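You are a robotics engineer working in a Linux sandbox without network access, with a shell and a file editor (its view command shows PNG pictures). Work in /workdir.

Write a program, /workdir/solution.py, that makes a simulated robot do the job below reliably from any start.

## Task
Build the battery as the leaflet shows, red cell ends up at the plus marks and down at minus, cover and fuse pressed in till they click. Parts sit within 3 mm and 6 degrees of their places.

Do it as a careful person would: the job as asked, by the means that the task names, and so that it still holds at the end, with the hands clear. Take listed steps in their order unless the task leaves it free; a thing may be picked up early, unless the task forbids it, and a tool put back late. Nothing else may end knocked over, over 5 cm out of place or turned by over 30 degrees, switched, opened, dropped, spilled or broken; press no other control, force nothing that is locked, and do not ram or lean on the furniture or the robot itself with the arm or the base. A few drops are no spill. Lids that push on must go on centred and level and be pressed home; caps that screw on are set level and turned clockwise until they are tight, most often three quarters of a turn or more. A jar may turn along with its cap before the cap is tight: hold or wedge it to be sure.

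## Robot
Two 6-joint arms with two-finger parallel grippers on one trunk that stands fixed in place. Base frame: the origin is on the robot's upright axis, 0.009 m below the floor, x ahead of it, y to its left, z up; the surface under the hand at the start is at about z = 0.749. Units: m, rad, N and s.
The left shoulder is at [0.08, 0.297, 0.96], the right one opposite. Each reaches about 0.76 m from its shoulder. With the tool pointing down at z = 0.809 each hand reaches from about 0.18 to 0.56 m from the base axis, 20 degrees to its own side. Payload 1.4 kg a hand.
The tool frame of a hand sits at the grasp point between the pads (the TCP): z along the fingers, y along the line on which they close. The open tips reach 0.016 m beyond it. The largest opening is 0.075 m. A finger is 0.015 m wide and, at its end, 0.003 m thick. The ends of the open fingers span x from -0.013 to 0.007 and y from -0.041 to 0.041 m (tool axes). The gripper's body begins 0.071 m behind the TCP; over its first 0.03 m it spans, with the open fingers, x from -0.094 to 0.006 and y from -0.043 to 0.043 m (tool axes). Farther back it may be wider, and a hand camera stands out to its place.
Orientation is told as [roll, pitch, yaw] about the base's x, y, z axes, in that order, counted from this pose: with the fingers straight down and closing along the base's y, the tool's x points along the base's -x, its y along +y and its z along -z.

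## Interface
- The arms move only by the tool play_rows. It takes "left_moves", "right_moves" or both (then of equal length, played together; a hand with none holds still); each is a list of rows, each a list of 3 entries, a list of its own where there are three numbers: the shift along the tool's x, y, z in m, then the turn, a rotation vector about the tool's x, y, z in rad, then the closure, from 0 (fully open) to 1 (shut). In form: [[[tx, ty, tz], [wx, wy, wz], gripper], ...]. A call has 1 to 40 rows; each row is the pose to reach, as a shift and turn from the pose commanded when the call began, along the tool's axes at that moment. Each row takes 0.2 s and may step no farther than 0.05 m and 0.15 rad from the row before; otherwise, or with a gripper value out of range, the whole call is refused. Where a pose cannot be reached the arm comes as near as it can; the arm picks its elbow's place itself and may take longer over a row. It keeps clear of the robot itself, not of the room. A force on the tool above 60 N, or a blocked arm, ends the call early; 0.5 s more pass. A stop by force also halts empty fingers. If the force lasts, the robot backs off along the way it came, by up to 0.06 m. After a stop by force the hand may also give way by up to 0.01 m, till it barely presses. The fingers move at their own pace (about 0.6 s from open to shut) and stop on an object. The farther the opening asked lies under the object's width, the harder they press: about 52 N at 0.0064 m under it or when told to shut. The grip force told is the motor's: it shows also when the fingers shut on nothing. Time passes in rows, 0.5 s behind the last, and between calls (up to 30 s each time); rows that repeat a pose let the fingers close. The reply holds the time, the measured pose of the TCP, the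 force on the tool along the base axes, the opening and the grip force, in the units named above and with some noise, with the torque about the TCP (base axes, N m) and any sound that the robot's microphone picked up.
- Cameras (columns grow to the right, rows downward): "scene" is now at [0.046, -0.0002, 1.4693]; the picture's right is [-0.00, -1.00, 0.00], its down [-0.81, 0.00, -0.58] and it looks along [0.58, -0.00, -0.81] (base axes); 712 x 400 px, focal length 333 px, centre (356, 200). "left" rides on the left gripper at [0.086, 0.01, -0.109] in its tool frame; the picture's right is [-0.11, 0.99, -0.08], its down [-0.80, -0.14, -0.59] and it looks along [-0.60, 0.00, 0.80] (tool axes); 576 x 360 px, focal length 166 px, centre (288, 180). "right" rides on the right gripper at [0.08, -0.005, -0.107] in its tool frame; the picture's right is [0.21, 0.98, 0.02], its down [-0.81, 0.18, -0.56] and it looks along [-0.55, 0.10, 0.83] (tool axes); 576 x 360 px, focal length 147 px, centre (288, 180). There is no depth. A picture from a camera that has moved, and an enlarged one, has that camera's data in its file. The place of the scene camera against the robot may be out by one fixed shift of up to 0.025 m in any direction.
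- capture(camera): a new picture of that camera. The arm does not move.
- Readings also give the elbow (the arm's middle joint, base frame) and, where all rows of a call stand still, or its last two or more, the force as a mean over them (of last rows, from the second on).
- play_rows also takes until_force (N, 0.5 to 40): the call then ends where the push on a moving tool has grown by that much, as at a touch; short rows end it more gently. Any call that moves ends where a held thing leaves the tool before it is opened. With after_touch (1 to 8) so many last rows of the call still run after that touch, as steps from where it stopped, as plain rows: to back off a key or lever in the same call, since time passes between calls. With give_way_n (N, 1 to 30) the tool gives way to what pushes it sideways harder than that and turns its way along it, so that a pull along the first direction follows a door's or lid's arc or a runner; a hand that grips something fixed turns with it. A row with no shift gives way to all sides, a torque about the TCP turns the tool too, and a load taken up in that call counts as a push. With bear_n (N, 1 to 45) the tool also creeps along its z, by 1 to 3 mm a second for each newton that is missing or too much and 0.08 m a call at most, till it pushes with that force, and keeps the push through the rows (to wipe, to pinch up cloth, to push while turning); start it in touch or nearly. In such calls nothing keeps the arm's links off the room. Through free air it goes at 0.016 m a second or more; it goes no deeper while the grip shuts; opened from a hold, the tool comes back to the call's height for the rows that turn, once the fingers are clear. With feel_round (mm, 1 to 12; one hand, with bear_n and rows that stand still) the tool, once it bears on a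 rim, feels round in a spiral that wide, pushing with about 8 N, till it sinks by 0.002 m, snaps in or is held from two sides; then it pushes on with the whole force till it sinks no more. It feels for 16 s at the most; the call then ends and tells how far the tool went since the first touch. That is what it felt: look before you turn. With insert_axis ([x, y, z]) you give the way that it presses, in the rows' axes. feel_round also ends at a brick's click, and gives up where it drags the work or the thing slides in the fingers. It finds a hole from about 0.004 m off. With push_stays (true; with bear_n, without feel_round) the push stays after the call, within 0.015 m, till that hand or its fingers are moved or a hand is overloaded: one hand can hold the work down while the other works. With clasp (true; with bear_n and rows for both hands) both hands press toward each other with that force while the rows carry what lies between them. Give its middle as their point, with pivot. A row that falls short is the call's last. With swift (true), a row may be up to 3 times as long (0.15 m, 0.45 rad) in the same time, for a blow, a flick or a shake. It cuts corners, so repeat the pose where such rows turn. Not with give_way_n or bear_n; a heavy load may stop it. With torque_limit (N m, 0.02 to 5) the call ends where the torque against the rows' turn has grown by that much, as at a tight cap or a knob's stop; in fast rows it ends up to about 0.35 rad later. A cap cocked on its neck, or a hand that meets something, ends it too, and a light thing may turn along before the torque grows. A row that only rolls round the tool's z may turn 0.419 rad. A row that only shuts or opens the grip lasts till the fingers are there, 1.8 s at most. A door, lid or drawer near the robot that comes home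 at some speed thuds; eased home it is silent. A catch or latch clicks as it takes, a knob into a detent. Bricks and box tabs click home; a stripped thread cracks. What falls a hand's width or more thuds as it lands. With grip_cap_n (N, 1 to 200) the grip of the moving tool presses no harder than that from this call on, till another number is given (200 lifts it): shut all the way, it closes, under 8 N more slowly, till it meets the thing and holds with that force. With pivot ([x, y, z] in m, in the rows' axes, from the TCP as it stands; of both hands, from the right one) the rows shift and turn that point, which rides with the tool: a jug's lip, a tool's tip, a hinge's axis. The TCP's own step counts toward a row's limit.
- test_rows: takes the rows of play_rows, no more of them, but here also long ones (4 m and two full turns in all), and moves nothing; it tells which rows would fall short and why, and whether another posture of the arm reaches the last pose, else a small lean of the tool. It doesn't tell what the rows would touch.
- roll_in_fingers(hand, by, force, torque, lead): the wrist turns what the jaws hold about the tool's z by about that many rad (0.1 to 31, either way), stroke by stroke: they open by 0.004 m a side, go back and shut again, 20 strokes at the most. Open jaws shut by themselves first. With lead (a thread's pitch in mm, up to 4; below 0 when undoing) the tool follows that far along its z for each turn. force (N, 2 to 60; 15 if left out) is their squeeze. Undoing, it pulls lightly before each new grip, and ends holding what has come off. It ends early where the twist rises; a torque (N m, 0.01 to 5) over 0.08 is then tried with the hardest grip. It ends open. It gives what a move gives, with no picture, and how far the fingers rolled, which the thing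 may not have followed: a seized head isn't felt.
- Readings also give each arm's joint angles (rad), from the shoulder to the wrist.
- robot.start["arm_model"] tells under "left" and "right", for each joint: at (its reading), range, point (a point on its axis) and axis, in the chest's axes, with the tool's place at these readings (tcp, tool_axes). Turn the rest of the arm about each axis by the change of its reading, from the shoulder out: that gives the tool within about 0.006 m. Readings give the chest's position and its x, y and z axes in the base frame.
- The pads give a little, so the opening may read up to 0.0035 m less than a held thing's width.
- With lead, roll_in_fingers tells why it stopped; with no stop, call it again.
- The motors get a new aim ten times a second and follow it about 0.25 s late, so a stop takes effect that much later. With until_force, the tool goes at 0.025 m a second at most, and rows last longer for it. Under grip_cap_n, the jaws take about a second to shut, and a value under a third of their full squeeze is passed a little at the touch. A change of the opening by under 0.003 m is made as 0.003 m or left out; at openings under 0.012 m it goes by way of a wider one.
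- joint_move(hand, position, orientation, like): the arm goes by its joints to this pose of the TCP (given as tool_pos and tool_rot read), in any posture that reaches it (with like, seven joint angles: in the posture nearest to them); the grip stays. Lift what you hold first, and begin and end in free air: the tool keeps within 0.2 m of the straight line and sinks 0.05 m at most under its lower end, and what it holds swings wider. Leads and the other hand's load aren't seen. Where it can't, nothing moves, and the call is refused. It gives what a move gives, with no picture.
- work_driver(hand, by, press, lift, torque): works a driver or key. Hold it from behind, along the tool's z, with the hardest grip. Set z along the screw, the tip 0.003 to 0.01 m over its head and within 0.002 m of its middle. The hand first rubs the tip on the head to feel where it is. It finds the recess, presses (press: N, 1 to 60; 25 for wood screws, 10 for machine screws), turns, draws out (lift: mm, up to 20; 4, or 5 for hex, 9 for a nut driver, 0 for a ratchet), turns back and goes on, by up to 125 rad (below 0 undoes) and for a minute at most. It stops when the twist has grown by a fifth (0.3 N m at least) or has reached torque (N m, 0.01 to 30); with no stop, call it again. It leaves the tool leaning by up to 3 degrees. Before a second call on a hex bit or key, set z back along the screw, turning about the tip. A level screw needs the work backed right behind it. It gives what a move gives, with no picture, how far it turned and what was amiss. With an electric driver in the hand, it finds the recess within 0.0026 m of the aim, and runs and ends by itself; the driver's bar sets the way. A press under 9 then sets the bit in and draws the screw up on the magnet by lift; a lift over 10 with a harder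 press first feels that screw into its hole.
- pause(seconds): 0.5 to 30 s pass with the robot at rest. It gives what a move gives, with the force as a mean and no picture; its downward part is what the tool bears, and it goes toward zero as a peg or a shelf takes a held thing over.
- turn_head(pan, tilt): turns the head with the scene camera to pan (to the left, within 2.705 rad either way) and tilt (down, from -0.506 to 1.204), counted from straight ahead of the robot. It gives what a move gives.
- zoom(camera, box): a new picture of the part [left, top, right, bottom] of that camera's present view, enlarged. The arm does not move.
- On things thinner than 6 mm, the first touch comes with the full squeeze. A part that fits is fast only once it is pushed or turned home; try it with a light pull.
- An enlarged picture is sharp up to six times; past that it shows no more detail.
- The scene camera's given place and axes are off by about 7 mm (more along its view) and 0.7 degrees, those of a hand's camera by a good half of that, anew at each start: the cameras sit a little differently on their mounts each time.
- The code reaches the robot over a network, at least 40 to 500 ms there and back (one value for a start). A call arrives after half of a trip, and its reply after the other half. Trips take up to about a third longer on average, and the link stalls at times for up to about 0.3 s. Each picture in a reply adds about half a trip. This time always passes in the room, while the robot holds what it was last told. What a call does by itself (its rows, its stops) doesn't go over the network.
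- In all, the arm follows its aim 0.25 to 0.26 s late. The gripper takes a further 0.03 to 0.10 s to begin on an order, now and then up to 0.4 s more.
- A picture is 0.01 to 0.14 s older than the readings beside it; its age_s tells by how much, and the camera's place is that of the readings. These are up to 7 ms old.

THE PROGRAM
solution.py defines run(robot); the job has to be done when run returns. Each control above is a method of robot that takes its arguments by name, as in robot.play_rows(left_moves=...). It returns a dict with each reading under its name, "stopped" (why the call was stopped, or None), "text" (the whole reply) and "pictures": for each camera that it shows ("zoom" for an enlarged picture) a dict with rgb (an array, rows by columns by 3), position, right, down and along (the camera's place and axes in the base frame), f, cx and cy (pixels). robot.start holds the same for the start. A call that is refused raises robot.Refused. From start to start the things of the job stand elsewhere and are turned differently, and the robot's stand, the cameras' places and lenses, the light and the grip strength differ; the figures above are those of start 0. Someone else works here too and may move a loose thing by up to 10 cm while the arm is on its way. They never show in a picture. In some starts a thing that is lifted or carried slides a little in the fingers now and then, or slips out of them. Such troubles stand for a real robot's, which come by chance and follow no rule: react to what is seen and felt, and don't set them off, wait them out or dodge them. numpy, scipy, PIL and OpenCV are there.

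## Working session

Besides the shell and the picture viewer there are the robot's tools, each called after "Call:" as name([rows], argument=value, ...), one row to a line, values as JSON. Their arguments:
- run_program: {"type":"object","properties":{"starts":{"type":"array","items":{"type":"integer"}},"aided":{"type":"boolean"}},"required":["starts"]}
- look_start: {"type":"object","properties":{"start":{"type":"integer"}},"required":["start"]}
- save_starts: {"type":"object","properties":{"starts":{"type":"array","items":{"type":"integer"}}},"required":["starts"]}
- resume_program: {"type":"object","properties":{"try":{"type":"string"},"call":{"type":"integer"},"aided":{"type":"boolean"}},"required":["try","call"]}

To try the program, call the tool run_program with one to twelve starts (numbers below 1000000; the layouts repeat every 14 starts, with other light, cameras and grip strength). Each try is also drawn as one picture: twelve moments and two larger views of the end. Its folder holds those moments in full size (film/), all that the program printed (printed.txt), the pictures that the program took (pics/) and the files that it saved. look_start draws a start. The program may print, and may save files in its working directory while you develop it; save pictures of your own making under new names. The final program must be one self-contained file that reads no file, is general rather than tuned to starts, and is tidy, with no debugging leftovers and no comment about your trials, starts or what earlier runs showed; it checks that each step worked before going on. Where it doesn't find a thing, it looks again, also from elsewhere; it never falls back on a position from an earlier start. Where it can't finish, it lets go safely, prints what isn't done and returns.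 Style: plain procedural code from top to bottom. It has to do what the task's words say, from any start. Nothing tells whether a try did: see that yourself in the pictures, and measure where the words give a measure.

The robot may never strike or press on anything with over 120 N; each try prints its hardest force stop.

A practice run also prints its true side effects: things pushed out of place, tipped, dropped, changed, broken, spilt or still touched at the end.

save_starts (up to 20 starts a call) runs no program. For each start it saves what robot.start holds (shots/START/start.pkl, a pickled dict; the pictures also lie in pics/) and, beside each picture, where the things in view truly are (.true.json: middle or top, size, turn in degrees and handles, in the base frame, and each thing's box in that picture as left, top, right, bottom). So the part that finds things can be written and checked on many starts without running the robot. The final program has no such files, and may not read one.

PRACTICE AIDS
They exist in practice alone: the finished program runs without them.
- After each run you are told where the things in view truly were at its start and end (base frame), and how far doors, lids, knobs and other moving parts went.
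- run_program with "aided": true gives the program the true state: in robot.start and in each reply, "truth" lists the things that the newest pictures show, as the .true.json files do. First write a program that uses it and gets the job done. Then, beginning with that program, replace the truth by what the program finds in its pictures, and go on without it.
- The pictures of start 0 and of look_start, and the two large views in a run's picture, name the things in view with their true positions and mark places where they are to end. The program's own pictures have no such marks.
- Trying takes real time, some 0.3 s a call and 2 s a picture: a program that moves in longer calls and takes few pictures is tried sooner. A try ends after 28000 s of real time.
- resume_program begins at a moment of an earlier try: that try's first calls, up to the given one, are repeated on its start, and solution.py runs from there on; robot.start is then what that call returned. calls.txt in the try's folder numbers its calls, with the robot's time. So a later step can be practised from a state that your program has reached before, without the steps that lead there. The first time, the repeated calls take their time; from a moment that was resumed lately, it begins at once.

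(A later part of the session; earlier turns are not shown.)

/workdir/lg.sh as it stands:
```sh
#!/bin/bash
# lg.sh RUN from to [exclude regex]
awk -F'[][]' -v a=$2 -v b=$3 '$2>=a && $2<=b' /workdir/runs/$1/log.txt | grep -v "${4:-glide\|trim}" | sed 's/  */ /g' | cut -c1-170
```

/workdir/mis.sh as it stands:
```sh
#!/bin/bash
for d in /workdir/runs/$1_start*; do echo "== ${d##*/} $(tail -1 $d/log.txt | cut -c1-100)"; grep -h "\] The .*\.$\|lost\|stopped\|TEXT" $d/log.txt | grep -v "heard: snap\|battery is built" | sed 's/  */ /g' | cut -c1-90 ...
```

Call:
run_program(starts=[210,211,213,214,216,217,218,219,220,221,222,223])

```text
start 210: the program ran to its end; ended at 1126 s after 740 calls; force stops 1, the hardest at 64 N; side effects: none; picture: runs/057_start210/film.png
truly, at the start (base frame, m): battery cell middle [0.455, 0.061, 0.795], turned -118.0 degrees; battery cell middle [0.459, 0.144, 0.795], turned 114.0 degrees; battery cell middle [0.44, 0.176, 0.795], turned 150.0 degrees; battery cell middle [0.445, 0.28, 0.795], turned -72.0 degrees; battery cell middle [0.497, 0.063, 0.795], turned 76.0 degrees; battery cell middle [0.485, 0.19, 0.795], turned 96.0 degrees; battery cell middle [0.496, 0.226, 0.795], turned -162.0 degrees; battery cell middle [0.558, 0.103, 0.795], turned 46.0 degrees; battery cell middle [0.53, 0.146, 0.795], turned -35.0 degrees; battery cell middle [0.579, 0.21, 0.795], turned -20.0 degrees; cell spacer middle [0.608, -0.187, 0.779], turned 86.0 degrees; contact board middle [0.688, -0.174, 0.776], turned 103.0 degrees; battery cover middle [0.673, 0.205, 0.802], turned 95.0 degrees; blade fuse middle [0.501, -0.153, 0.764], turned -149.0 degrees; blue t-shirt middle [0.507, 0.489, 0.781], its own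 corners (two of the hem, then the upper outer ends) [[0.431, 0.472, 0.751], [0.501, 0.491, 0.751], [0.57, 0.395, 0.75], [0.444, 0.557, 0.75]], the middle of its top edge [0.594, 0.475, 0.754], 20% lying open; folded blue t-shirt middle [0.614, -0.471, 0.801], turned -83.0 degrees
truly, at the end (base frame, m): battery cell middle [0.585, 0.041, 0.8], turned -67.0 degrees; battery cell middle [0.619, -0.047, 0.8], turned 91.0 degrees; battery cell middle [0.593, -0.027, 0.8], turned 111.0 degrees; battery cell middle [0.591, -0.005, 0.8], turned -67.0 degrees; battery cell middle [0.616, -0.024, 0.8], turned 50.0 degrees; battery cell middle [0.588, 0.018, 0.8], turned 73.0 degrees; battery cell middle [0.596, -0.05, 0.8], turned -5.0 degrees; battery cell middle [0.613, -0.002, 0.8], turned -89.0 degrees; battery cell middle [0.611, 0.021, 0.8], turned -47.0 degrees; cell spacer middle [0.602, -0.003, 0.835], turned 97.0 degrees; contact board middle [0.602, -0.003, 0.842], turned -83.0 degrees; battery cover middle [0.602, -0.003, 0.821], turned 97.0 degrees; blade fuse middle [0.602, -0.004, 0.864], turned 96.0 degrees; blue t-shirt middle [0.507, 0.489, 0.781], its own corners (two of the hem, then the upper outer ends) [[0.431, 0.472, 0.751], [0.501, 0.491, 0.751], [0.57, 0.395, 0.75], [0.444, 0.557, 0.75]], the middle of its top edge [0.594, 0.475, 0.754], 20% lying open; folded blue t-shirt middle [0.614, -0.471, 0.801], turned -83.0 degrees; folded blue t-shirt middle [0.615, -0.47, 0.78], turned -82.0 degrees
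real s 1635 cpu 132

start 211: the program ran to its end; ended at 1167 s after 683 calls; force stops 0; side effects: none; picture: runs/057_start211/film.png
truly, at the start (base frame, m): battery cell middle [0.453, 0.036, 0.781], turned -130.0 degrees; battery cell middle [0.449, 0.084, 0.781], turned 88.0 degrees; battery cell middle [0.431, 0.15, 0.781], turned 85.0 degrees; battery cell middle [0.441, 0.204, 0.781], turned 71.0 degrees; battery cell middle [0.484, -0.001, 0.781], turned -34.0 degrees; battery cell middle [0.492, 0.089, 0.781], turned -61.0 degrees; battery cell middle [0.485, 0.159, 0.781], turned 67.0 degrees; battery cell middle [0.53, 0.022, 0.781], turned -160.0 degrees; battery cell middle [0.534, 0.092, 0.781], turned 65.0 degrees; battery cell middle [0.53, 0.139, 0.781], turned 161.0 degrees; cell spacer middle [0.565, -0.222, 0.766], turned -85.0 degrees; contact board middle [0.658, -0.23, 0.761], turned -59.0 degrees; battery cover middle [0.626, 0.078, 0.775], turned 94.0 degrees; blade fuse middle [0.459, -0.202, 0.752], turned -109.0 degrees; blue t-shirt middle [0.495, 0.44, 0.77], its own corners (two of the hem, then the upper outer ends) [[0.419, 0.425, 0.74], [0.49, 0.442, 0.74], [0.555, 0.344, 0.74], [0.435, 0.51, 0.74]], the middle of its top edge [0.582, 0.424, 0.744], 20% lying open; battery base middle [0.568, -0.049, 0.762], turned -85.0 degrees
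truly, at the end (base frame, m): battery cell middle [0.591, -0.076, 0.785], turned 174.0 degrees; battery cell middle [0.566, -0.036, 0.785], turned 63.0 degrees; battery cell middle [0.57, -0.078, 0.785], turned 59.0 degrees; battery cell middle [0.571, -0.099, 0.785], turned -44.0 degrees; battery cell middle [0.587, -0.035, 0.785], turned -45.0 degrees; battery cell middle [0.568, -0.057, 0.785], turned 43.0 degrees; battery cell middle [0.586, -0.014, 0.785], turned -128.0 degrees; battery cell middle [0.565, -0.016, 0.785], turned 137.0 degrees; cell spacer middle [0.578, -0.057, 0.817], turned -85.0 degrees; contact board middle [0.578, -0.057, 0.824], turned 95.0 degrees; battery cover middle [0.578, -0.056, 0.804], turned 95.0 degrees; blade fuse middle [0.578, -0.056, 0.844], turned 94.0 degrees; blue t-shirt middle [0.495, 0.44, 0.77], its own corners (two of the hem, then the upper outer ends) [[0.419, 0.425, 0.74], [0.49, 0.442, 0.74], [0.555, 0.344, 0.74], [0.435, 0.51, 0.74]], the middle of its top edge [0.582, 0.424, 0.744], 20% lying open; folded blue t-shirt middle [0.576, -0.523, 0.79], turned -85.0 degrees; folded blue t-shirt middle [0.577, -0.522, 0.769], turned -83.0 degrees; folded blue t-shirt middle [0.581, -0.529, 0.748], turned -86.0 degrees
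real s 1560 cpu 110

start 213: the program ran to its end; ended at 1578 s after 769 calls; force stops 0; side effects: none; picture: runs/057_start213/film.png
truly, at the start (base frame, m): battery cell middle [0.412, -0.042, 0.789], turned -155.0 degrees; battery cell middle [0.447, 0.039, 0.789], turned -135.0 degrees; battery cell middle [0.434, 0.135, 0.789], turned -11.0 degrees; battery cell middle [0.453, 0.191, 0.789], turned 46.0 degrees; battery cell middle [0.496, -0.06, 0.789], turned -174.0 degrees; battery cell middle [0.49, 0.086, 0.789], turned -67.0 degrees; battery cell middle [0.48, 0.119, 0.789], turned -147.0 degrees; battery cell middle [0.512, -0.01, 0.789], turned -80.0 degrees; battery cell middle [0.533, 0.057, 0.789], turned -178.0 degrees; battery cell middle [0.537, 0.107, 0.789], turned -140.0 degrees; cell spacer middle [0.588, -0.264, 0.77], turned 31.0 degrees; contact board middle [0.479, -0.284, 0.77], turned 103.0 degrees; battery cover middle [0.59, 0.082, 0.783], turned 81.0 degrees; blade fuse middle [0.388, -0.263, 0.759], turned 101.0 degrees; battery base middle [0.541, -0.093, 0.769], turned -95.0 degrees; blue t-shirt middle [0.558, 0.4, 0.776], its own corners (two of the hem, then the upper outer ends) [[0.48, 0.4, 0.746], [0.553, 0.404, 0.746], [0.6, 0.295, 0.746], [0.511, 0.48, 0.746]], the middle of its top edge [0.641, 0.369, 0.75], 20% lying open
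truly, at the end (base frame, m): battery cell middle [0.561, -0.079, 0.793], turned -175.0 degrees; battery cell middle [0.563, -0.058, 0.793], turned -109.0 degrees; battery cell middle [0.554, -0.144, 0.793], turned 1.0 degrees; battery cell middle [0.537, -0.099, 0.793], turned 26.0 degrees; battery cell middle [0.557, -0.123, 0.793], turned -150.0 degrees; battery cell middle [0.539, -0.077, 0.793], turned -87.0 degrees; battery cell middle [0.533, -0.142, 0.793], turned 132.0 degrees; battery cell middle [0.559, -0.101, 0.793], turned -129.0 degrees; battery cell middle [0.541, -0.056, 0.793], turned -129.0 degrees; cell spacer middle [0.548, -0.1, 0.827], turned 84.0 degrees; contact board middle [0.548, -0.1, 0.833], turned -96.0 degrees; battery cover middle [0.548, -0.1, 0.813], turned -96.0 degrees; blade fuse middle [0.548, -0.099, 0.854], turned 82.0 degrees; folded blue t-shirt middle [0.462, -0.561, 0.796], turned -95.0 degrees; folded blue t-shirt middle [0.464, -0.56, 0.775], turned -94.0 degrees; folded blue t-shirt middle [0.467, -0.568, 0.754], turned -97.0 degrees
real s 1957 cpu 136

start 214: the program ran to its end; ended at 1627 s after 767 calls; force stops 0; side effects: none; picture: runs/057_start214/film.png
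truly, at the start (base frame, m): battery cell middle [0.441, 0.034, 0.783], turned -91.0 degrees; battery cell middle [0.442, 0.149, 0.783], turned 138.0 degrees; battery cell middle [0.426, 0.224, 0.783], turned -42.0 degrees; battery cell middle [0.456, 0.266, 0.783], turned 61.0 degrees; battery cell middle [0.488, 0.039, 0.783], turned 176.0 degrees; battery cell middle [0.487, 0.177, 0.783], turned 145.0 degrees; battery cell middle [0.466, 0.214, 0.783], turned -11.0 degrees; battery cell middle [0.537, 0.102, 0.783], turned 132.0 degrees; battery cell middle [0.535, 0.154, 0.783], turned -78.0 degrees; battery cell middle [0.532, 0.205, 0.783], turned 164.0 degrees; cell spacer middle [0.538, -0.198, 0.767], turned 84.0 degrees; contact board middle [0.623, -0.186, 0.764], turned 102.0 degrees; battery cover middle [0.648, 0.176, 0.777], turned 11.0 degrees; blade fuse middle [0.414, -0.178, 0.74], turned -83.0 degrees; battery base middle [0.564, 0.0, 0.763], turned -87.0 degrees; battery kit board middle [0.564, -0.005, 0.762], turned -87.0 degrees
truly, at the end (base frame, m): battery cell middle [0.556, 0.038, 0.787], turned -47.0 degrees; battery cell middle [0.578, 0.039, 0.787], turned 171.0 degrees; battery cell middle [0.56, -0.03, 0.787], turned -39.0 degrees; battery cell middle [0.558, -0.007, 0.787], turned 38.0 degrees; battery cell middle [0.582, -0.029, 0.787], turned 180.0 degrees; battery cell middle [0.557, 0.015, 0.787], turned 136.0 degrees; battery cell middle [0.561, -0.053, 0.787], turned -23.0 degrees; battery cell middle [0.583, -0.051, 0.787], turned -134.0 degrees; battery cell middle [0.58, 0.017, 0.787], turned 137.0 degrees; cell spacer middle [0.57, -0.007, 0.823], turned 93.0 degrees; contact board middle [0.569, -0.007, 0.83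], turned -87.0 degrees; battery cover middle [0.57, -0.007, 0.808], turned -87.0 degrees; blade fuse middle [0.57, -0.006, 0.851], turned 93.0 degrees; blue t-shirt middle [0.515, 0.491, 0.769], its own corners (two of the hem, then the upper outer ends) [[0.438, 0.481, 0.739], [0.509, 0.494, 0.739], [0.57, 0.392, 0.739], [0.458, 0.564, 0.739]], the middle of its top edge [0.601, 0.471, 0.743], 20% lying open; folded blue t-shirt middle [0.549, -0.474, 0.789], turned -87.0 degrees; folded blue t-shirt middle [0.55, -0.473, 0.768], turned -86.0 degrees
real s 1947 cpu 124

start 216: the program ran to its end; ended at 1118 s after 691 calls; force stops 0; side effects: none; picture: runs/057_start216/film.png
truly, at the start (base frame, m): battery cell middle [0.398, 0.033, 0.785], turned -56.0 degrees; battery cell middle [0.412, 0.123, 0.785], turned -4.0 degrees; battery cell middle [0.391, 0.159, 0.785], turned 98.0 degrees; battery cell middle [0.394, 0.247, 0.785], turned 154.0 degrees; battery cell middle [0.45, 0.047, 0.785], turned 83.0 degrees; battery cell middle [0.458, 0.15, 0.785], turned -13.0 degrees; battery cell middle [0.456, 0.202, 0.785], turned 122.0 degrees; battery cell middle [0.506, 0.074, 0.785], turned -57.0 degrees; battery cell middle [0.505, 0.126, 0.785], turned 51.0 degrees; battery cell middle [0.535, 0.158, 0.785], turned 97.0 degrees; cell spacer middle [0.608, -0.229, 0.769], turned -95.0 degrees; contact board middle [0.505, -0.227, 0.763], turned 134.0 degrees; battery cover middle [0.593, 0.184, 0.779], turned -62.0 degrees; blade fuse middle [0.412, -0.276, 0.755], turned 77.0 degrees; battery base middle [0.532, -0.028, 0.765], turned -88.0 degrees; blue t-shirt middle [0.49, 0.463, 0.771], its own corners (two of the hem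, then the upper outer ends) [[0.412, 0.454, 0.741], [0.484, 0.466, 0.741], [0.544, 0.364, 0.741], [0.434, 0.537, 0.741]], the middle of its top edge [0.575, 0.442, 0.745], 20% lying open
truly, at the end (base frame, m): battery cell middle [0.548, -0.012, 0.789], turned -86.0 degrees; battery cell middle [0.55, -0.08, 0.789], turned -32.0 degrees; battery cell middle [0.526, -0.058, 0.789], turned 68.0 degrees; battery cell middle [0.527, -0.081, 0.789], turned 4.0 degrees; battery cell middle [0.549, -0.058, 0.789], turned 38.0 degrees; battery cell middle [0.525, -0.035, 0.789], turned 108.0 degrees; battery cell middle [0.524, 0.01, 0.789], turned 113.0 degrees; cell spacer middle [0.537, -0.035, 0.825], turned -89.0 degrees; contact board middle [0.537, -0.036, 0.832], turned -89.0 degrees; battery cover middle [0.537, -0.035, 0.81], turned -89.0 degrees; blade fuse middle [0.537, -0.035, 0.853], turned 91.0 degrees; blue t-shirt middle [0.49, 0.463, 0.771], its own corners (two of the hem, then the upper outer ends) [[0.412, 0.454, 0.741], [0.484, 0.466, 0.741], [0.544, 0.364, 0.741], [0.434, 0.537, 0.741]], the middle of its top edge [0.575, 0.442, 0.745], 20% lying open; folded blue t-shirt middle [0.51, -0.502, 0.791], turned -88.0 degrees; folded blue t-shirt middle [0.512, -0.501, 0.77], turned -87.0 degrees; folded blue t-shirt middle [0.516, -0.508, 0.749], turned -90.0 degrees
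real s 1539 cpu 111

start 217: the program ran to its end; ended at 1147 s after 740 calls; force stops 0; side effects: none; picture: runs/057_start217/film.png
truly, at the start (base frame, m): battery cell middle [0.416, 0.003, 0.788], turned 130.0 degrees; battery cell middle [0.429, 0.034, 0.788], turned -40.0 degrees; battery cell middle [0.394, 0.086, 0.788], turned -22.0 degrees; battery cell middle [0.391, 0.237, 0.776], turned -126.0 degrees; battery cell middle [0.461, 0.032, 0.788], turned -7.0 degrees; battery cell middle [0.436, 0.077, 0.788], turned -127.0 degrees; battery cell middle [0.468, 0.113, 0.788], turned 148.0 degrees; battery cell middle [0.487, 0.002, 0.788], turned -38.0 degrees; battery cell middle [0.506, 0.06, 0.788], turned -137.0 degrees; battery cell middle [0.503, 0.112, 0.788], turned -141.0 degrees; cell spacer middle [0.5, -0.279, 0.768], turned -179.0 degrees; contact board middle [0.61, -0.294, 0.766], turned 102.0 degrees; battery cover middle [0.586, 0.107, 0.782], turned -68.0 degrees; blade fuse middle [0.444, -0.224, 0.757], turned 100.0 degrees; battery base middle [0.537, -0.093, 0.768], turned -87.0 degrees; battery kit board middle [0.537, -0.098, 0.767], turned -87.0 degrees
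truly, at the end (base frame, m): battery cell middle [0.555, -0.076, 0.792], turned 105.0 degrees; battery cell middle [0.532, -0.078, 0.792], turned -67.0 degrees; battery cell middle [0.558, -0.144, 0.792], turned 12.0 degrees; battery cell middle [0.535, -0.145, 0.792], turned -121.0 degrees; battery cell middle [0.553, -0.053, 0.792], turned -79.0 degrees; battery cell middle [0.531, -0.054, 0.792], turned 140.0 degrees; battery cell middle [0.534, -0.123, 0.792], turned -149.0 degrees; battery cell middle [0.557, -0.122, 0.792], turned -152.0 degrees; cell spacer middle [0.544, -0.099, 0.828], turned -87.0 degrees; contact board middle [0.544, -0.1, 0.834], turned -87.0 degrees; battery cover middle [0.544, -0.099, 0.813], turned 93.0 degrees; blade fuse middle [0.544, -0.099, 0.856], turned 93.0 degrees; blue t-shirt middle [0.482, 0.397, 0.774], its own corners (two of the hem, then the upper outer ends) [[0.405, 0.386, 0.744], [0.476, 0.4, 0.744], [0.538, 0.299, 0.743], [0.424, 0.47, 0.743]], the middle of its top edge [0.568, 0.378, 0.747], 20% lying open; folded blue t-shirt middle [0.528, -0.567, 0.794], turned -87.0 degrees; folded blue t-shirt middle [0.529, -0.566, 0.773], turned -86.0 degrees; folded blue t-shirt middle [0.533, -0.574, 0.752], turned -88.0 degrees
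real s 1600 cpu 118

start 218: the program ran to its end; ended at 1265 s after 682 calls; force stops 0; side effects: none; picture: runs/057_start218/film.png
truly, at the start (base frame, m): battery cell middle [0.38, -0.011, 0.781], turned -148.0 degrees; battery cell middle [0.403, 0.114, 0.781], turned 99.0 degrees; battery cell middle [0.404, 0.191, 0.781], turned 1.0 degrees; battery cell middle [0.41, 0.253, 0.781], turned -31.0 degrees; battery cell middle [0.465, -0.003, 0.781], turned 34.0 degrees; battery cell middle [0.446, 0.163, 0.781], turned 95.0 degrees; battery cell middle [0.45, 0.217, 0.781], turned -68.0 degrees; battery cell middle [0.495, 0.061, 0.781], turned -156.0 degrees; battery cell middle [0.496, 0.113, 0.781], turned 176.0 degrees; battery cell middle [0.486, 0.185, 0.781], turned 111.0 degrees; cell spacer middle [0.508, -0.229, 0.765], turned 90.0 degrees; contact board middle [0.597, -0.232, 0.761], turned 85.0 degrees; battery cover middle [0.599, 0.188, 0.775], turned 177.0 degrees; blade fuse middle [0.383, -0.293, 0.75], turned -67.0 degrees; folded blue t-shirt middle [0.475, -0.514, 0.787], turned -91.0 degrees; blue t-shirt middle [0.495, 0.451, 0.766], its own corners (two of the hem, then the upper outer ends) [[0.417, 0.445, 0.736], [0.49, 0.454, 0.736], [0.545, 0.349, 0.736], [0.442, 0.527, 0.736]], the middle of its top edge [0.58, 0.426, 0.74], 20% lying open
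truly, at the end (base frame, m): battery cell middle [0.533, -0.028, 0.785], turned -164.0 degrees; battery cell middle [0.534, -0.006, 0.785], turned 127.0 degrees; battery cell middle [0.51, -0.073, 0.785], turned -13.0 degrees; battery cell middle [0.51, -0.096, 0.785], turned -60.0 degrees; battery cell middle [0.533, -0.074, 0.785], turned -12.0 degrees; battery cell middle [0.51, -0.028, 0.785], turned 80.0 degrees; battery cell middle [0.51, -0.05, 0.785], turned -98.0 degrees; battery cell middle [0.532, -0.096, 0.785], turned -111.0 degrees; battery cell middle [0.533, -0.051, 0.785], turned 116.0 degrees; cell spacer middle [0.521, -0.051, 0.82], turned 89.0 degrees; contact board middle [0.521, -0.051, 0.827], turned 89.0 degrees; battery cover middle [0.522, -0.051, 0.806], turned 89.0 degrees; blade fuse middle [0.522, -0.05, 0.849], turned 89.0 degrees; folded blue t-shirt middle [0.475, -0.514, 0.787], turned -91.0 degrees; folded blue t-shirt middle [0.476, -0.514, 0.766], turned -89.0 degrees; blue t-shirt middle [0.495, 0.451, 0.766], its own corners (two of the hem, then the upper outer ends) [[0.417, 0.445, 0.736], [0.49, 0.454, 0.736], [0.545, 0.349, 0.736], [0.442, 0.527, 0.736]], the middle of its top edge [0.58, 0.426, 0.74], 20% lying open
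real s 1627 cpu 109

start 219: the program ran to its end; ended at 1265 s after 782 calls; force stops 0; side effects: none; picture: runs/057_start219/film.png
truly, at the start (base frame, m): battery cell middle [0.428, -0.014, 0.791], turned 145.0 degrees; battery cell middle [0.429, 0.058, 0.791], turned -160.0 degrees; battery cell middle [0.445, 0.157, 0.791], turned -125.0 degrees; battery cell middle [0.432, 0.188, 0.791], turned 79.0 degrees; battery cell middle [0.485, 0.048, 0.791], turned 112.0 degrees; battery cell middle [0.468, 0.096, 0.791], turned -22.0 degrees; battery cell middle [0.486, 0.171, 0.791], turned -93.0 degrees; battery cell middle [0.505, 0.01, 0.791], turned 50.0 degrees; battery cell middle [0.534, 0.068, 0.791], turned 111.0 degrees; battery cell middle [0.547, 0.097, 0.791], turned -2.0 degrees; cell spacer middle [0.497, -0.271, 0.775], turned 83.0 degrees; contact board middle [0.599, -0.293, 0.771], turned 129.0 degrees; battery cover middle [0.643, 0.032, 0.785], turned 101.0 degrees; blade fuse middle [0.398, -0.336, 0.76], turned 143.0 degrees; battery base middle [0.539, -0.088, 0.771], turned -97.0 degrees; battery kit board middle [0.538, -0.094, 0.769], turned -97.0 degrees
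truly, at the end (base frame, m): battery cell middle [0.548, -0.071, 0.795], turned 123.0 degrees; battery cell middle [0.55, -0.049, 0.795], turned -137.0 degrees; battery cell middle [0.525, -0.069, 0.795], turned -145.0 degrees; battery cell middle [0.523, -0.091, 0.795], turned 88.0 degrees; battery cell middle [0.542, -0.117, 0.795], turned 29.0 degrees; battery cell middle [0.54, -0.139, 0.795], turned 1.0 degrees; battery cell middle [0.528, -0.046, 0.795], turned -100.0 degrees; battery cell middle [0.545, -0.094, 0.795], turned 90.0 degrees; battery cell middle [0.52, -0.114, 0.795], turned 104.0 degrees; battery cell middle [0.517, -0.136, 0.795], turned -38.0 degrees; cell spacer middle [0.534, -0.093, 0.83], turned 83.0 degrees; contact board middle [0.534, -0.093, 0.837], turned -96.0 degrees; battery cover middle [0.534, -0.092, 0.816], turned 83.0 degrees; blade fuse middle [0.534, -0.092, 0.859], turned 83.0 degrees; folded blue t-shirt middle [0.449, -0.554, 0.797], turned -96.0 degrees; folded blue t-shirt middle [0.45, -0.553, 0.776], turned -95.0 degrees
real s 1752 cpu 171

start 220: the program ran to its end; ended at 792 s after 510 calls; force stops 0; side effects: pack cell2 on the floor; picture: runs/057_start220/film.png
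truly, at the start (base frame, m): battery cell middle [0.383, 0.028, 0.791], turned 6.0 degrees; battery cell middle [0.401, 0.058, 0.791], turned -117.0 degrees; battery cell middle [0.393, 0.136, 0.791], turned -128.0 degrees; battery cell middle [0.414, 0.25, 0.778], turned -144.0 degrees; battery cell middle [0.46, 0.001, 0.791], turned -16.0 degrees; battery cell middle [0.447, 0.085, 0.791], turned -168.0 degrees; battery cell middle [0.446, 0.137, 0.791], turned 66.0 degrees; battery cell middle [0.495, 0.009, 0.791], turned -114.0 degrees; battery cell middle [0.494, 0.06, 0.791], turned 118.0 degrees; battery cell middle [0.538, 0.131, 0.791], turned -10.0 degrees; cell spacer middle [0.486, -0.303, 0.773], turned 76.0 degrees; contact board middle [0.596, -0.278, 0.771], turned -89.0 degrees; battery cover middle [0.606, 0.084, 0.797], turned 106.0 degrees; blade fuse middle [0.422, -0.229, 0.76], turned 70.0 degrees; blue t-shirt middle [0.483, 0.398, 0.776], its own corners (two of the hem, then the upper outer ends) [[0.405, 0.39, 0.746], [0.478, 0.401, 0.746], [0.536, 0.298, 0.746], [0.428, 0.472, 0.746]], the middle of its top edge [0.568, 0.376, 0.75], 20% lying open; battery base middle [0.52, -0.094, 0.771], turned -89.0 degrees
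truly, at the end (base frame, m): battery cell middle [0.533, -0.082, 0.795], turned -24.0 degrees; battery cell middle [0.533, -0.059, 0.795], turned -70.0 degrees; battery cell middle [0.912, 0.389, 0.014], turned -175.0 degrees; battery cell middle [0.51, -0.104, 0.795], turned -143.0 degrees; battery cell middle [0.51, -0.059, 0.795], turned -16.0 degrees; battery cell middle [0.51, -0.082, 0.795], turned 162.0 degrees; battery cell middle [0.533, -0.127, 0.795], turned 6.0 degrees; battery cell middle [0.533, -0.149, 0.795], turned -67.0 degrees; battery cell middle [0.533, -0.104, 0.795], turned 75.0 degrees; battery cell middle [0.51, -0.149, 0.795], turned -5.0 degrees; cell spacer middle [0.485, -0.307, 0.773], turned 75.0 degrees; contact board middle [0.595, -0.284, 0.771], turned -90.0 degrees; battery cover middle [0.611, 0.078, 0.797], turned 105.0 degrees; blade fuse middle [0.422, -0.232, 0.76], turned 69.0 degrees; blue t-shirt middle [0.483, 0.398, 0.776], its own corners (two of the hem, then the upper outer ends) [[0.405, 0.39, 0.746], [0.478, 0.401, 0.746], [0.536, 0.298, 0.746], [0.428, 0.472, 0.746]], the middle of its top edge [0.568, 0.376, 0.75], 20% lying open; folded blue t-shirt middle [0.493, -0.567, 0.797], turned -89.0 degrees
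real s 999 cpu 121

start 221: the program ran to its end; ended at 1154 s after 663 calls; force stops 0; side effects: none; picture: runs/057_start221/film.png
truly, at the start (base frame, m): battery cell middle [0.438, -0.004, 0.791], turned -62.0 degrees; battery cell middle [0.437, 0.047, 0.791], turned -130.0 degrees; battery cell middle [0.437, 0.099, 0.791], turned -163.0 degrees; battery cell middle [0.436, 0.15, 0.791], turned -166.0 degrees; battery cell middle [0.467, -0.114, 0.791], turned -79.0 degrees; battery cell middle [0.483, 0.074, 0.791], turned 164.0 degrees; battery cell middle [0.483, 0.125, 0.791], turned 6.0 degrees; battery cell middle [0.531, -0.003, 0.791], turned -60.0 degrees; battery cell middle [0.53, 0.049, 0.791], turned -143.0 degrees; battery cell middle [0.552, 0.093, 0.791], turned 118.0 degrees; cell spacer middle [0.513, -0.294, 0.775], turned -85.0 degrees; contact board middle [0.606, -0.295, 0.771], turned 103.0 degrees; battery cover middle [0.622, 0.088, 0.785], turned -87.0 degrees; blade fuse middle [0.427, -0.195, 0.76], turned -59.0 degrees; battery base middle [0.555, -0.106, 0.771], turned -89.0 degrees; battery kit board middle [0.555, -0.111, 0.77], turned -89.0 degrees
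truly, at the end (base frame, m): battery cell middle [0.573, -0.136, 0.795], turned -106.0 degrees; battery cell middle [0.572, -0.114, 0.795], turned -100.0 degrees; battery cell middle [0.573, -0.159, 0.795], turned -134.0 degrees; battery cell middle [0.549, -0.114, 0.795], turned 164.0 degrees; battery cell middle [0.572, -0.091, 0.795], turned -77.0 degrees; battery cell middle [0.549, -0.091, 0.795], turned 150.0 degrees; battery cell middle [0.549, -0.069, 0.795], turned -9.0 degrees; battery cell middle [0.55, -0.137, 0.795], turned -171.0 degrees; battery cell middle [0.55, -0.16, 0.795], turned 89.0 degrees; cell spacer middle [0.561, -0.114, 0.831], turned 91.0 degrees; contact board middle [0.561, -0.114, 0.837], turned -89.0 degrees; battery cover middle [0.561, -0.114, 0.816], turned -89.0 degrees; blade fuse middle [0.561, -0.114, 0.859], turned 89.0 degrees; blue t-shirt middle [0.521, 0.387, 0.777], its own corners (two of the hem, then the upper outer ends) [[0.443, 0.378, 0.747], [0.515, 0.39, 0.747], [0.573, 0.286, 0.746], [0.466, 0.461, 0.746]], the middle of its top edge [0.606, 0.364, 0.751], 20% lying open; folded blue t-shirt middle [0.525, -0.579, 0.797], turned -89.0 degrees; folded blue t-shirt middle [0.527, -0.578, 0.776], turned -88.0 degrees
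real s 1530 cpu 119

start 222: the program ran to its end; ended at 1079 s after 650 calls; force stops 0; side effects: none; picture: runs/057_start222/film.png
truly, at the start (base frame, m): battery cell middle [0.436, -0.081, 0.787], turned -120.0 degrees; battery cell middle [0.434, -0.013, 0.787], turned 128.0 degrees; battery cell middle [0.451, 0.057, 0.787], turned -139.0 degrees; battery cell middle [0.446, 0.15, 0.787], turned -172.0 degrees; battery cell middle [0.473, -0.064, 0.787], turned 148.0 degrees; battery cell middle [0.487, 0.054, 0.787], turned 127.0 degrees; battery cell middle [0.493, 0.101, 0.787], turned 83.0 degrees; battery cell middle [0.516, -0.068, 0.787], turned -119.0 degrees; battery cell middle [0.538, -0.003, 0.787], turned -161.0 degrees; battery cell middle [0.573, 0.048, 0.787], turned -104.0 degrees; cell spacer middle [0.588, -0.355, 0.771], turned -111.0 degrees; contact board middle [0.5, -0.336, 0.767], turned -100.0 degrees; battery cover middle [0.631, 0.001, 0.793], turned 82.0 degrees; blade fuse middle [0.401, -0.251, 0.756], turned -150.0 degrees; folded blue t-shirt middle [0.468, -0.624, 0.793], turned -95.0 degrees; folded blue t-shirt middle [0.469, -0.624, 0.772], turned -94.0 degrees
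truly, at the end (base frame, m): battery cell middle [0.564, -0.144, 0.791], turned -126.0 degrees; battery cell middle [0.566, -0.122, 0.791], turned 150.0 degrees; battery cell middle [0.538, -0.187, 0.791], turned -176.0 degrees; battery cell middle [0.536, -0.209, 0.791], turned 136.0 degrees; battery cell middle [0.544, -0.12, 0.791], turned 141.0 degrees; battery cell middle [0.542, -0.142, 0.791], turned 133.0 degrees; battery cell middle [0.56, -0.189, 0.791], turned 92.0 degrees; battery cell middle [0.562, -0.166, 0.791], turned -82.0 degrees; battery cell middle [0.539, -0.164, 0.791], turned -127.0 degrees; cell spacer middle [0.551, -0.165, 0.826], turned -96.0 degrees; contact board middle [0.551, -0.166, 0.833], turned -95.0 degrees; battery cover middle [0.551, -0.165, 0.812], turned 85.0 degrees; blade fuse middle [0.551, -0.165, 0.854], turned 84.0 degrees; folded blue t-shirt middle [0.468, -0.624, 0.793], turned -95.0 degrees; folded blue t-shirt middle [0.469, -0.624, 0.772], turned -94.0 degrees; folded blue t-shirt middle [0.472, -0.631, 0.751], turned -97.0 degrees
real s 1557 cpu 117

start 223: the program ran to its end; ended at 1222 s after 778 calls; force stops 0; side effects: none; picture: runs/057_start223/film.png
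truly, at the start (base frame, m): battery cell middle [0.337, 0.046, 0.755], turned -103.0 degrees; battery cell middle [0.43, 0.094, 0.791], turned 126.0 degrees; battery cell middle [0.446, 0.164, 0.791], turned -47.0 degrees; battery cell middle [0.482, 0.247, 0.791], turned 4.0 degrees; battery cell middle [0.443, 0.037, 0.791], turned 35.0 degrees; battery cell middle [0.49, 0.137, 0.791], turned 61.0 degrees; battery cell middle [0.492, 0.187, 0.791], turned 105.0 degrees; battery cell middle [0.52, 0.037, 0.791], turned -6.0 degrees; battery cell middle [0.534, 0.11, 0.791], turned -148.0 degrees; battery cell middle [0.536, 0.16, 0.791], turned 3.0 degrees; cell spacer middle [0.523, -0.197, 0.774], turned 70.0 degrees; contact board middle [0.615, -0.225, 0.772], turned 88.0 degrees; battery cover middle [0.626, 0.14, 0.785], turned 4.0 degrees; blade fuse middle [0.437, -0.257, 0.761], turned -73.0 degrees; battery base middle [0.551, -0.041, 0.772], turned -92.0 degrees; battery kit board middle [0.551, -0.046, 0.77], turned -92.0 degrees
truly, at the end (base frame, m): battery cell middle [0.547, -0.095, 0.795], turned 77.0 degrees; battery cell middle [0.573, -0.008, 0.795], turned 140.0 degrees; battery cell middle [0.548, -0.073, 0.795], turned -62.0 degrees; battery cell middle [0.549, -0.051, 0.795], turned -28.0 degrees; battery cell middle [0.572, -0.03, 0.795], turned 33.0 degrees; battery cell middle [0.55, -0.029, 0.795], turned 46.0 degrees; battery cell middle [0.57, -0.074, 0.795], turned 76.0 degrees; battery cell middle [0.571, -0.052, 0.795], turned 22.0 degrees; battery cell middle [0.57, -0.096, 0.795], turned 150.0 degrees; battery cell middle [0.551, -0.007, 0.795], turned -13.0 degrees; cell spacer middle [0.56, -0.052, 0.83], turned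 87.0 degrees; contact board middle [0.56, -0.051, 0.836], turned 87.0 degrees; battery cover middle [0.561, -0.052, 0.815], turned -93.0 degrees; blade fuse middle [0.561, -0.051, 0.857], turned 87.0 degrees; folded blue t-shirt middle [0.498, -0.512, 0.798], turned -92.0 degrees; folded blue t-shirt middle [0.499, -0.512, 0.777], turned -91.0 degrees
real s 1664 cpu 139
```

```bash
cd /workdir && ./mis.sh 057
```

```text
== 057_start210 [740] The battery is built.
[248] The cell did not go in. [313] The cell did not go in. [533] The contact board did not go in. [706] A move was stopped: stopped in row 4 (right hand): the force on the tool passed its  

== 057_start211 [683] The battery is built.

== 057_start213 [769] The battery is built.
[387] The cell did not go in. [517] TEXT stopped in row 7 (left hand): the held thing left the tool; the commanded pose  [517] A move was stopped: stopped in row 7 (left hand): the held thing left the tool; the  [526] lost cover [ 73. 186. 26.] [689] The fuse did not go in. 

== 057_start214 [767] The battery is built.
[68] lost fuse [-105. -29. 2.] [254] The cell did not go in. [322] TEXT stopped in row 8 (left hand): the held thing left the tool; the commanded pose  [322] A move was stopped: stopped in row 8 (left hand): the held thing left the tool; the  [324] The cell was not gripped. [353] The cell did not go in. [647] TEXT left hand out of reach, approached as far as the arm can: row 24 (row 24: the a [647] A move was stopped: out of reach 

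== 057_start216 [691] The battery is built.

== 057_start217 [740] The battery is built.
[528] The cover did not go in. [603] The fuse was not gripped. [634] TEXT the right forearm leant on something, up to 18 N [635] TEXT the right forearm leant on something, up to 18 N [636] TEXT the right forearm leant on something, up to 9 N [637] TEXT the right forearm leant on something, up to 9 N [638] TEXT the right forearm leant on something, up to 8 N [639] TEXT the right forearm leant on something, up to 8 N [640] TEXT the right forearm leant on something, up to 7 N [641] TEXT the right forearm leant on something, up to 7 N [642] TEXT the right forearm leant on something, up to 20 N [642] The fuse was not gripped. [643] TEXT the right forearm leant on something, up to 20 N [644] TEXT the right forearm leant on something, up to 9 N [645] TEXT the right forearm leant on something, up to 9 N 

== 057_start218 [682] The battery is built.

== 057_start219 [782] The battery is built.
[529] The cover is not where it was. [546] The cover was not gripped. [678] The fuse did not go in. 

== 057_start220 [510] Not done: 1 x cell to be built in; 1 x spacer to be built in; 1 x contact board to be built in
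[403] TEXT heard: thud [403] TEXT stopped in row 6 (right hand): the held thing left the tool; the commanded pose [403] A move was stopped: stopped in row 6 (right hand): the held thing left the tool; the [404] TEXT heard: thud [412] The cell is not in its seat. [415] lost cell [-11. -18. 36.] 

== 057_start221 [663] The battery is built.

== 057_start222 [650] The battery is built.

== 057_start223 [778] The battery is built.
[115] lost cell [-101. -94. 9.] [175] The cell did not go in. [226] The cell did not go in. [471] The cell did not go in. 
```

View /workdir/runs/057_start220/film.png

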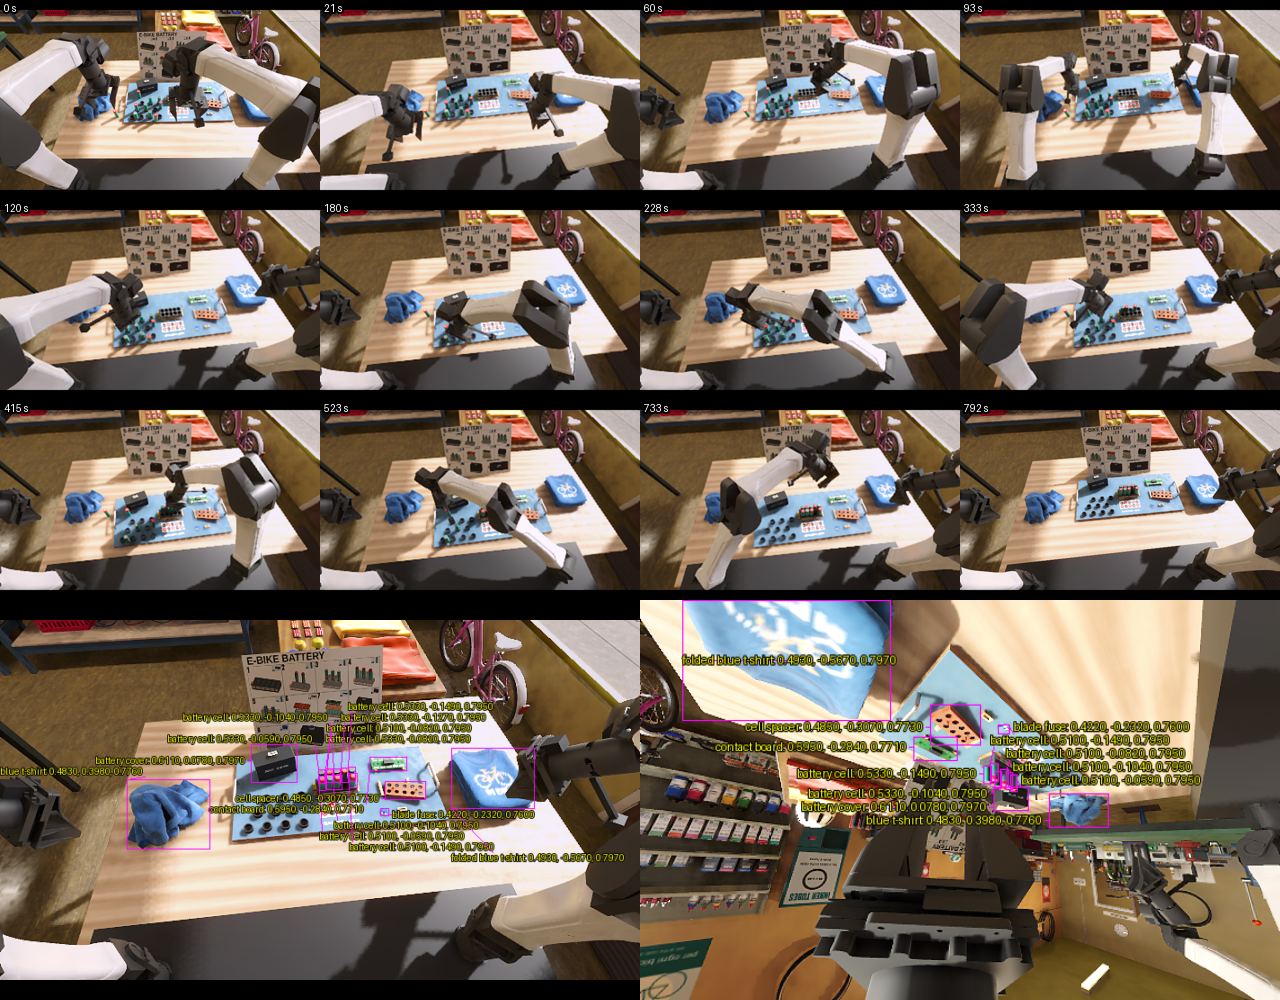

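```bash
cd /workdir && ./lg.sh 057_start220 385 416 | cut -c1-230; echo; ./lg.sh 057_start217 585 660 trim | cut -c1-200
```

```text
[391] fit cell s54/56 s206/292 l10/43 l268/320 r32/43 r171/228 moved [-0.5 0.1 0.4] [ 0. -0.1 0. ] [ 2. -8. 2. -1. 1. 0.]
[391] SEATED cell [ 0.4 0.2 -0.4] [-0.1 -0. ]
[391] STATE 9
[394] PLAN cell right 3.5 True 0.012 24 0.018 [-119. 230. 32.] [-11. -22. 37.]
[397] fit cell s28/32 s16/16 r75/90 r10/13 moved [-0.7 -0.2 0. ] [-0.2 -0.4 0.1] [ 1. 3. 2. 2. -6. 5.]
[400] at grasp [1.5 0.4 3.3]
[401] gripped 0.0174 0.0185 [1.5 0.2 3.3]
[403] TEXT heard: thud
[403] TEXT stopped in row 6 (right hand): the held thing left the tool; the commanded pose is now the measured one
[403] A move was stopped: stopped in row 6 (right hand): the held thing left the tool; the commanded pose is now the measured one
[404] TEXT heard: thud
[405] let go False 0.0
[412] fit cell s6/56 s189/266 l6/42 l282/332 r13/44 r237/290 moved [-2.9 3.1 -0.6] [ 2.6 -5. 0. ] [ 1. -9. 3. 0. 3. 0.]
[412] guesses [-0.43 -0.48 -0.48 -0.55 -0.52]
[412] fit cell s7/48 s189/267 l6/43 l283/334 r12/44 r237/291 moved [-1.6 3.6 -0.1] [ 1.3 -7.6 0. ] [ 1. -9. 4. -1. 3. -0.]
[412] The cell is not in its seat.
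[412] STATE 9
[415] lost cell [-11. -18. 36.]

[585] press 20 [-1.1 0.9 1.9] [ 0.5 0.2 16.6] 0.0088
[586] press 25 [-1.2 0.9 2.3] [-0.2 -0.8 21.4] 0.0088
[586] pressed 30 1 -1.0
[589] glide right [-2. 1. -2. 3. -2. 0.] [ 0. -0.4 0.2] [ 0. -1. -1. 1. 0. 0.] [ 0.6 -0.7 -1.3] 0.0088
[590] glide right [ 7. -4. 2. -37. 2. 12.] [ 6.5 -3.3 1.1] [-1. -1. 1. -1. -1. -1.] [ 2.7 -1.4 0.9] 0.0088
[593] fit cover s153/200 s135/135 l191/200 l221/221 r172/200 r180/180 moved [-0.3 0.4 0.1] [0.1 0.4 0.1] [-5. 2. 2. -1. -5. -9.]
[593] SEATED cover [-0.2 0.4 0.1] [ 0.4 -0.1]
[593] STATE 13
[596] PLAN fuse right 11.6 False 0 17 0.019 [-107. -118. 2.] [-106. -246. 2.]
[597] glide right [ 2. 2. -6. -1. 3. 2.] [2.1 0.2 0.3] [ 1. 1. 1. -1. 1. 1.] [ 0.9 -0.1 1.6] 0.0307
[599] guesses [ 0.52 -0.1 ]
[599] fit fuse s47/66 s192/198 r52/80 r12/12 moved [-0. 0. 0.] [-0.8 0.6 -0. ] [ -1. -12. -9. 20. -16. 5.]
[600] glide right [-2. -6. 2. -2. 1. -6.] [ 0.7 -0.6 0.9] [ 0. 1. 1. -1. 1. -1.] [-0.6 -0.4 1.5] 0.0307
[603] glide right [ -1. -21. -3. 4. -3. -1.] [4.4 0.7 5. ] [0. 1. 0. 0. 0. 0.] [-1.5 -1.6 9.6] 0.0309
[603] at grasp [-1. 3.9 -5.1]
[603] The fuse was not gripped.
[606] glide right [-0. 8. -3. -1. 0. -0.] [ 0.4 -0.1 -1.2] [ 0. -1. -1. 1. 0. 0.] [-0.5 -0.6 -1.9] 0.0307
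[607] glide right [-1. -3. 11. -5. -3. 4.] [-1.1 1.4 -1.9] [-1. -1. -1. 1. -1. -1.] [ 0.1 0.4 -1.7] 0.0307
[607] STATE 13
[610] PLAN fuse right 11.6 False 0 16 0.019 [-106. -118. 2.] [ -90. -128. 2.]
[611] glide right [ 1. -9. 6. -2. 4. 6.] [-0.6 -0.2 0.6] [ 1. 1. 1. -1. 1. 1.] [ 0.1 -0.4 0.7] 0.0307
[613] guesses [ 0.49 -0.04]
[613] fit fuse s48/71 s197/203 r53/80 r10/11 moved [-0.1 0.2 0.1] [-0.3 0.5 0. ] [ -2. -10. -7. 18. -11. 1.]
[614] glide right [-5. -5. 4. -2. -2. 1.] [ 0.1 -0.7 0.7] [ 1. 1. 1. -1. 1. 1.] [ 0.7 -0.8 1.8] 0.0307
[616] glide right [ 1. -21. -0. 2. -0. 2.] [3.7 0.3 4.4] [0. 1. 0. 0. 0. 0.] [-1.1 -2.1 7.9] 0.0309
[616] at grasp [ 0.1 2.8 -4.5]
[617] gripped 0.0186 0.0194 [ 1.4 1.8 -4.4]
[618] glide right [ 0. 3. -6. 2. -0. 0.] [1.2 0.1 0.1] [ 0. -1. -1. 1. 0. 0.] [ 0.1 0.4 -1.7] 0.0186
[619] glide right [ 2. 3. -7. 6. 3. -1.] [0.9 0.1 0.4] [ 1. 1. 1. -1. 1. -1.] [ 0.5 -0.4 1.3] 0.0184
[622] slid [0.5 0. 0. ] 0.0
[622] fit fuse s24/35 s194/209 l2/18 l412/446 r42/70 r76/77 moved [-1.8 -0.5 4.1] [0.4 0.3 3.4] grip change [ 2.9 -0.6 -4.1] [-3. 2. -1. -1. -3. 6.]
[623] glide right [ 2. -16. -4. 25. -2. -0.] [-1.4 0.6 5.8] [ 1. 1. 1. -1. -1. -1.] [-0.4 -0.1 8. ] 0.0184
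[626] glide right [-3. 6. -7. 1. 0. -0.] [ 1.7 -0.5 -0.4] [-1. -1. -1. 1. 0. 0.] [-0.3 0.5 -1.9] 0.0314
[627] glide right [-1. -5. 3. -3. 0. 0.] [-0.3 -0.1 0.4] [-1. -1. -1. 1. -1. -1.] [ 1.2 -0.6 -1.5] 0.0314
[627] STATE 13
[630] PLAN fuse right 5.6 True 0.0052 0 0.019 [ -92. -128. 2.] [ 0. 4. 89.]
[631] glide right [ 6. 3. -9. 9. 0. 6.] [0.1 2.1 0.9] [ 1. 1. 1. -1. 1. 1.] [-0.4 -0.6 1.6] 0.0314
[633] guesses [0.68 0.17]
[633] fit fuse s0/0 s23/24 r65/74 r9/9 moved [-0.8 0.8 0.2] [-0.1 -0.1 0.1] [-2. 1. -0. -0. -5. 2.]
[634] TEXT the right forearm leant on something, up to 18 N
[634] glide right [ 10. -23. -7. 18. 3. -2.] [2.3 4.7 7.3] [-1. 1. 1. -1. 1. -1.] [-0.6 0.3 2.8] 0.0314
[635] TEXT the right forearm leant on something, up to 18 N
[636] TEXT the right forearm leant on something, up to 9 N
[637] TEXT the right forearm leant on something, up to 9 N
[638] TEXT the right forearm leant on something, up to 8 N
[639] TEXT the right forearm leant on something, up to 8 N
[640] TEXT the right forearm leant on something, up to 7 N
[641] TEXT the right forearm leant on something, up to 7 N
[642] TEXT the right forearm leant on something, up to 20 N
[642] glide right [ 1. -70. -1. 4. 2. -1.] [ 9.2 8.5 14.6] [0. 1. 0. 0. 0. 0.] [-1.6 -2.7 4.3] 0.0314
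[642] at grasp [ 4.3 -4.6 -14.6]
[642] The fuse was not gripped.
[643] TEXT the right forearm leant on something, up to 20 N
[644] TEXT the right forearm leant on something, up to 9 N
[645] TEXT the right forearm leant on something, up to 9 N
[645] glide right [ 4. 6. -10. 1. -1. 7.] [ 0.9 2.6 -0.6] [ 1. -1. -1. 1. -1. 1.] [ 0.7 -0.5 -1. ] 0.0314
[646] glide right [-0. -3. 2. 3. -1. -1.] [-0.9 0.8 0.3] [-1. -1. -1. 1. -1. -1.] [ 1. 0.2 -1.2] 0.0314
[646] STATE 13
[649] PLAN fuse right 5.7 True 0.0052 1 0.019 [ -92. -128. 2.] [ 0. 4. 89.]
[650] glide right [ 2. 1. 1. 2. -1. 4.] [-1.1 -0. -0.1] [ 1. 1. 1. -1. 1. 1.] [ 0.1 -0.4 1.8] 0.0314
[652] guesses [ 0.59 -0.14]
[652] fit fuse s0/5 s27/27 r63/76 r9/9 moved [-0.6 0.3 0.2] [-1.1 -0.5 0.1] [-2. 1. -0. 2. -1. 4.]
[653] glide right [ 3. 4. -4. 6. 2. 3.] [-0.5 0.1 0.1] [-1. 1. 1. -1. 1. -1.] [-1.2 -0.2 1.1] 0.0314
[656] glide right [ 3. -13. 3. -2. 0. -1.] [1. 1.7 2.3] [0. 1. 0. 0. 0. 0.] [-0.7 -1.1 1.7] 0.0314
[656] at grasp [ 0.5 -0.6 -2.3]
[657] gripped 0.0182 0.0193 [ 0.7 -0.6 -2. ]
[658] glide right [ 0. 5. -6. 1. 0. -3.] [ 1. 0.9 -0.6] [ 0. -1. -1. 1. 0. 0.] [ 0.4 0. -2.2] 0.0182
[660] glide right [ 8. -2. -1. -1. -1. -3.] [-1.3 2.8 1. ] [ 1. 1. 1. -1. -1. 1.] [-0.5 -0.6 1.6] 0.0182
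```

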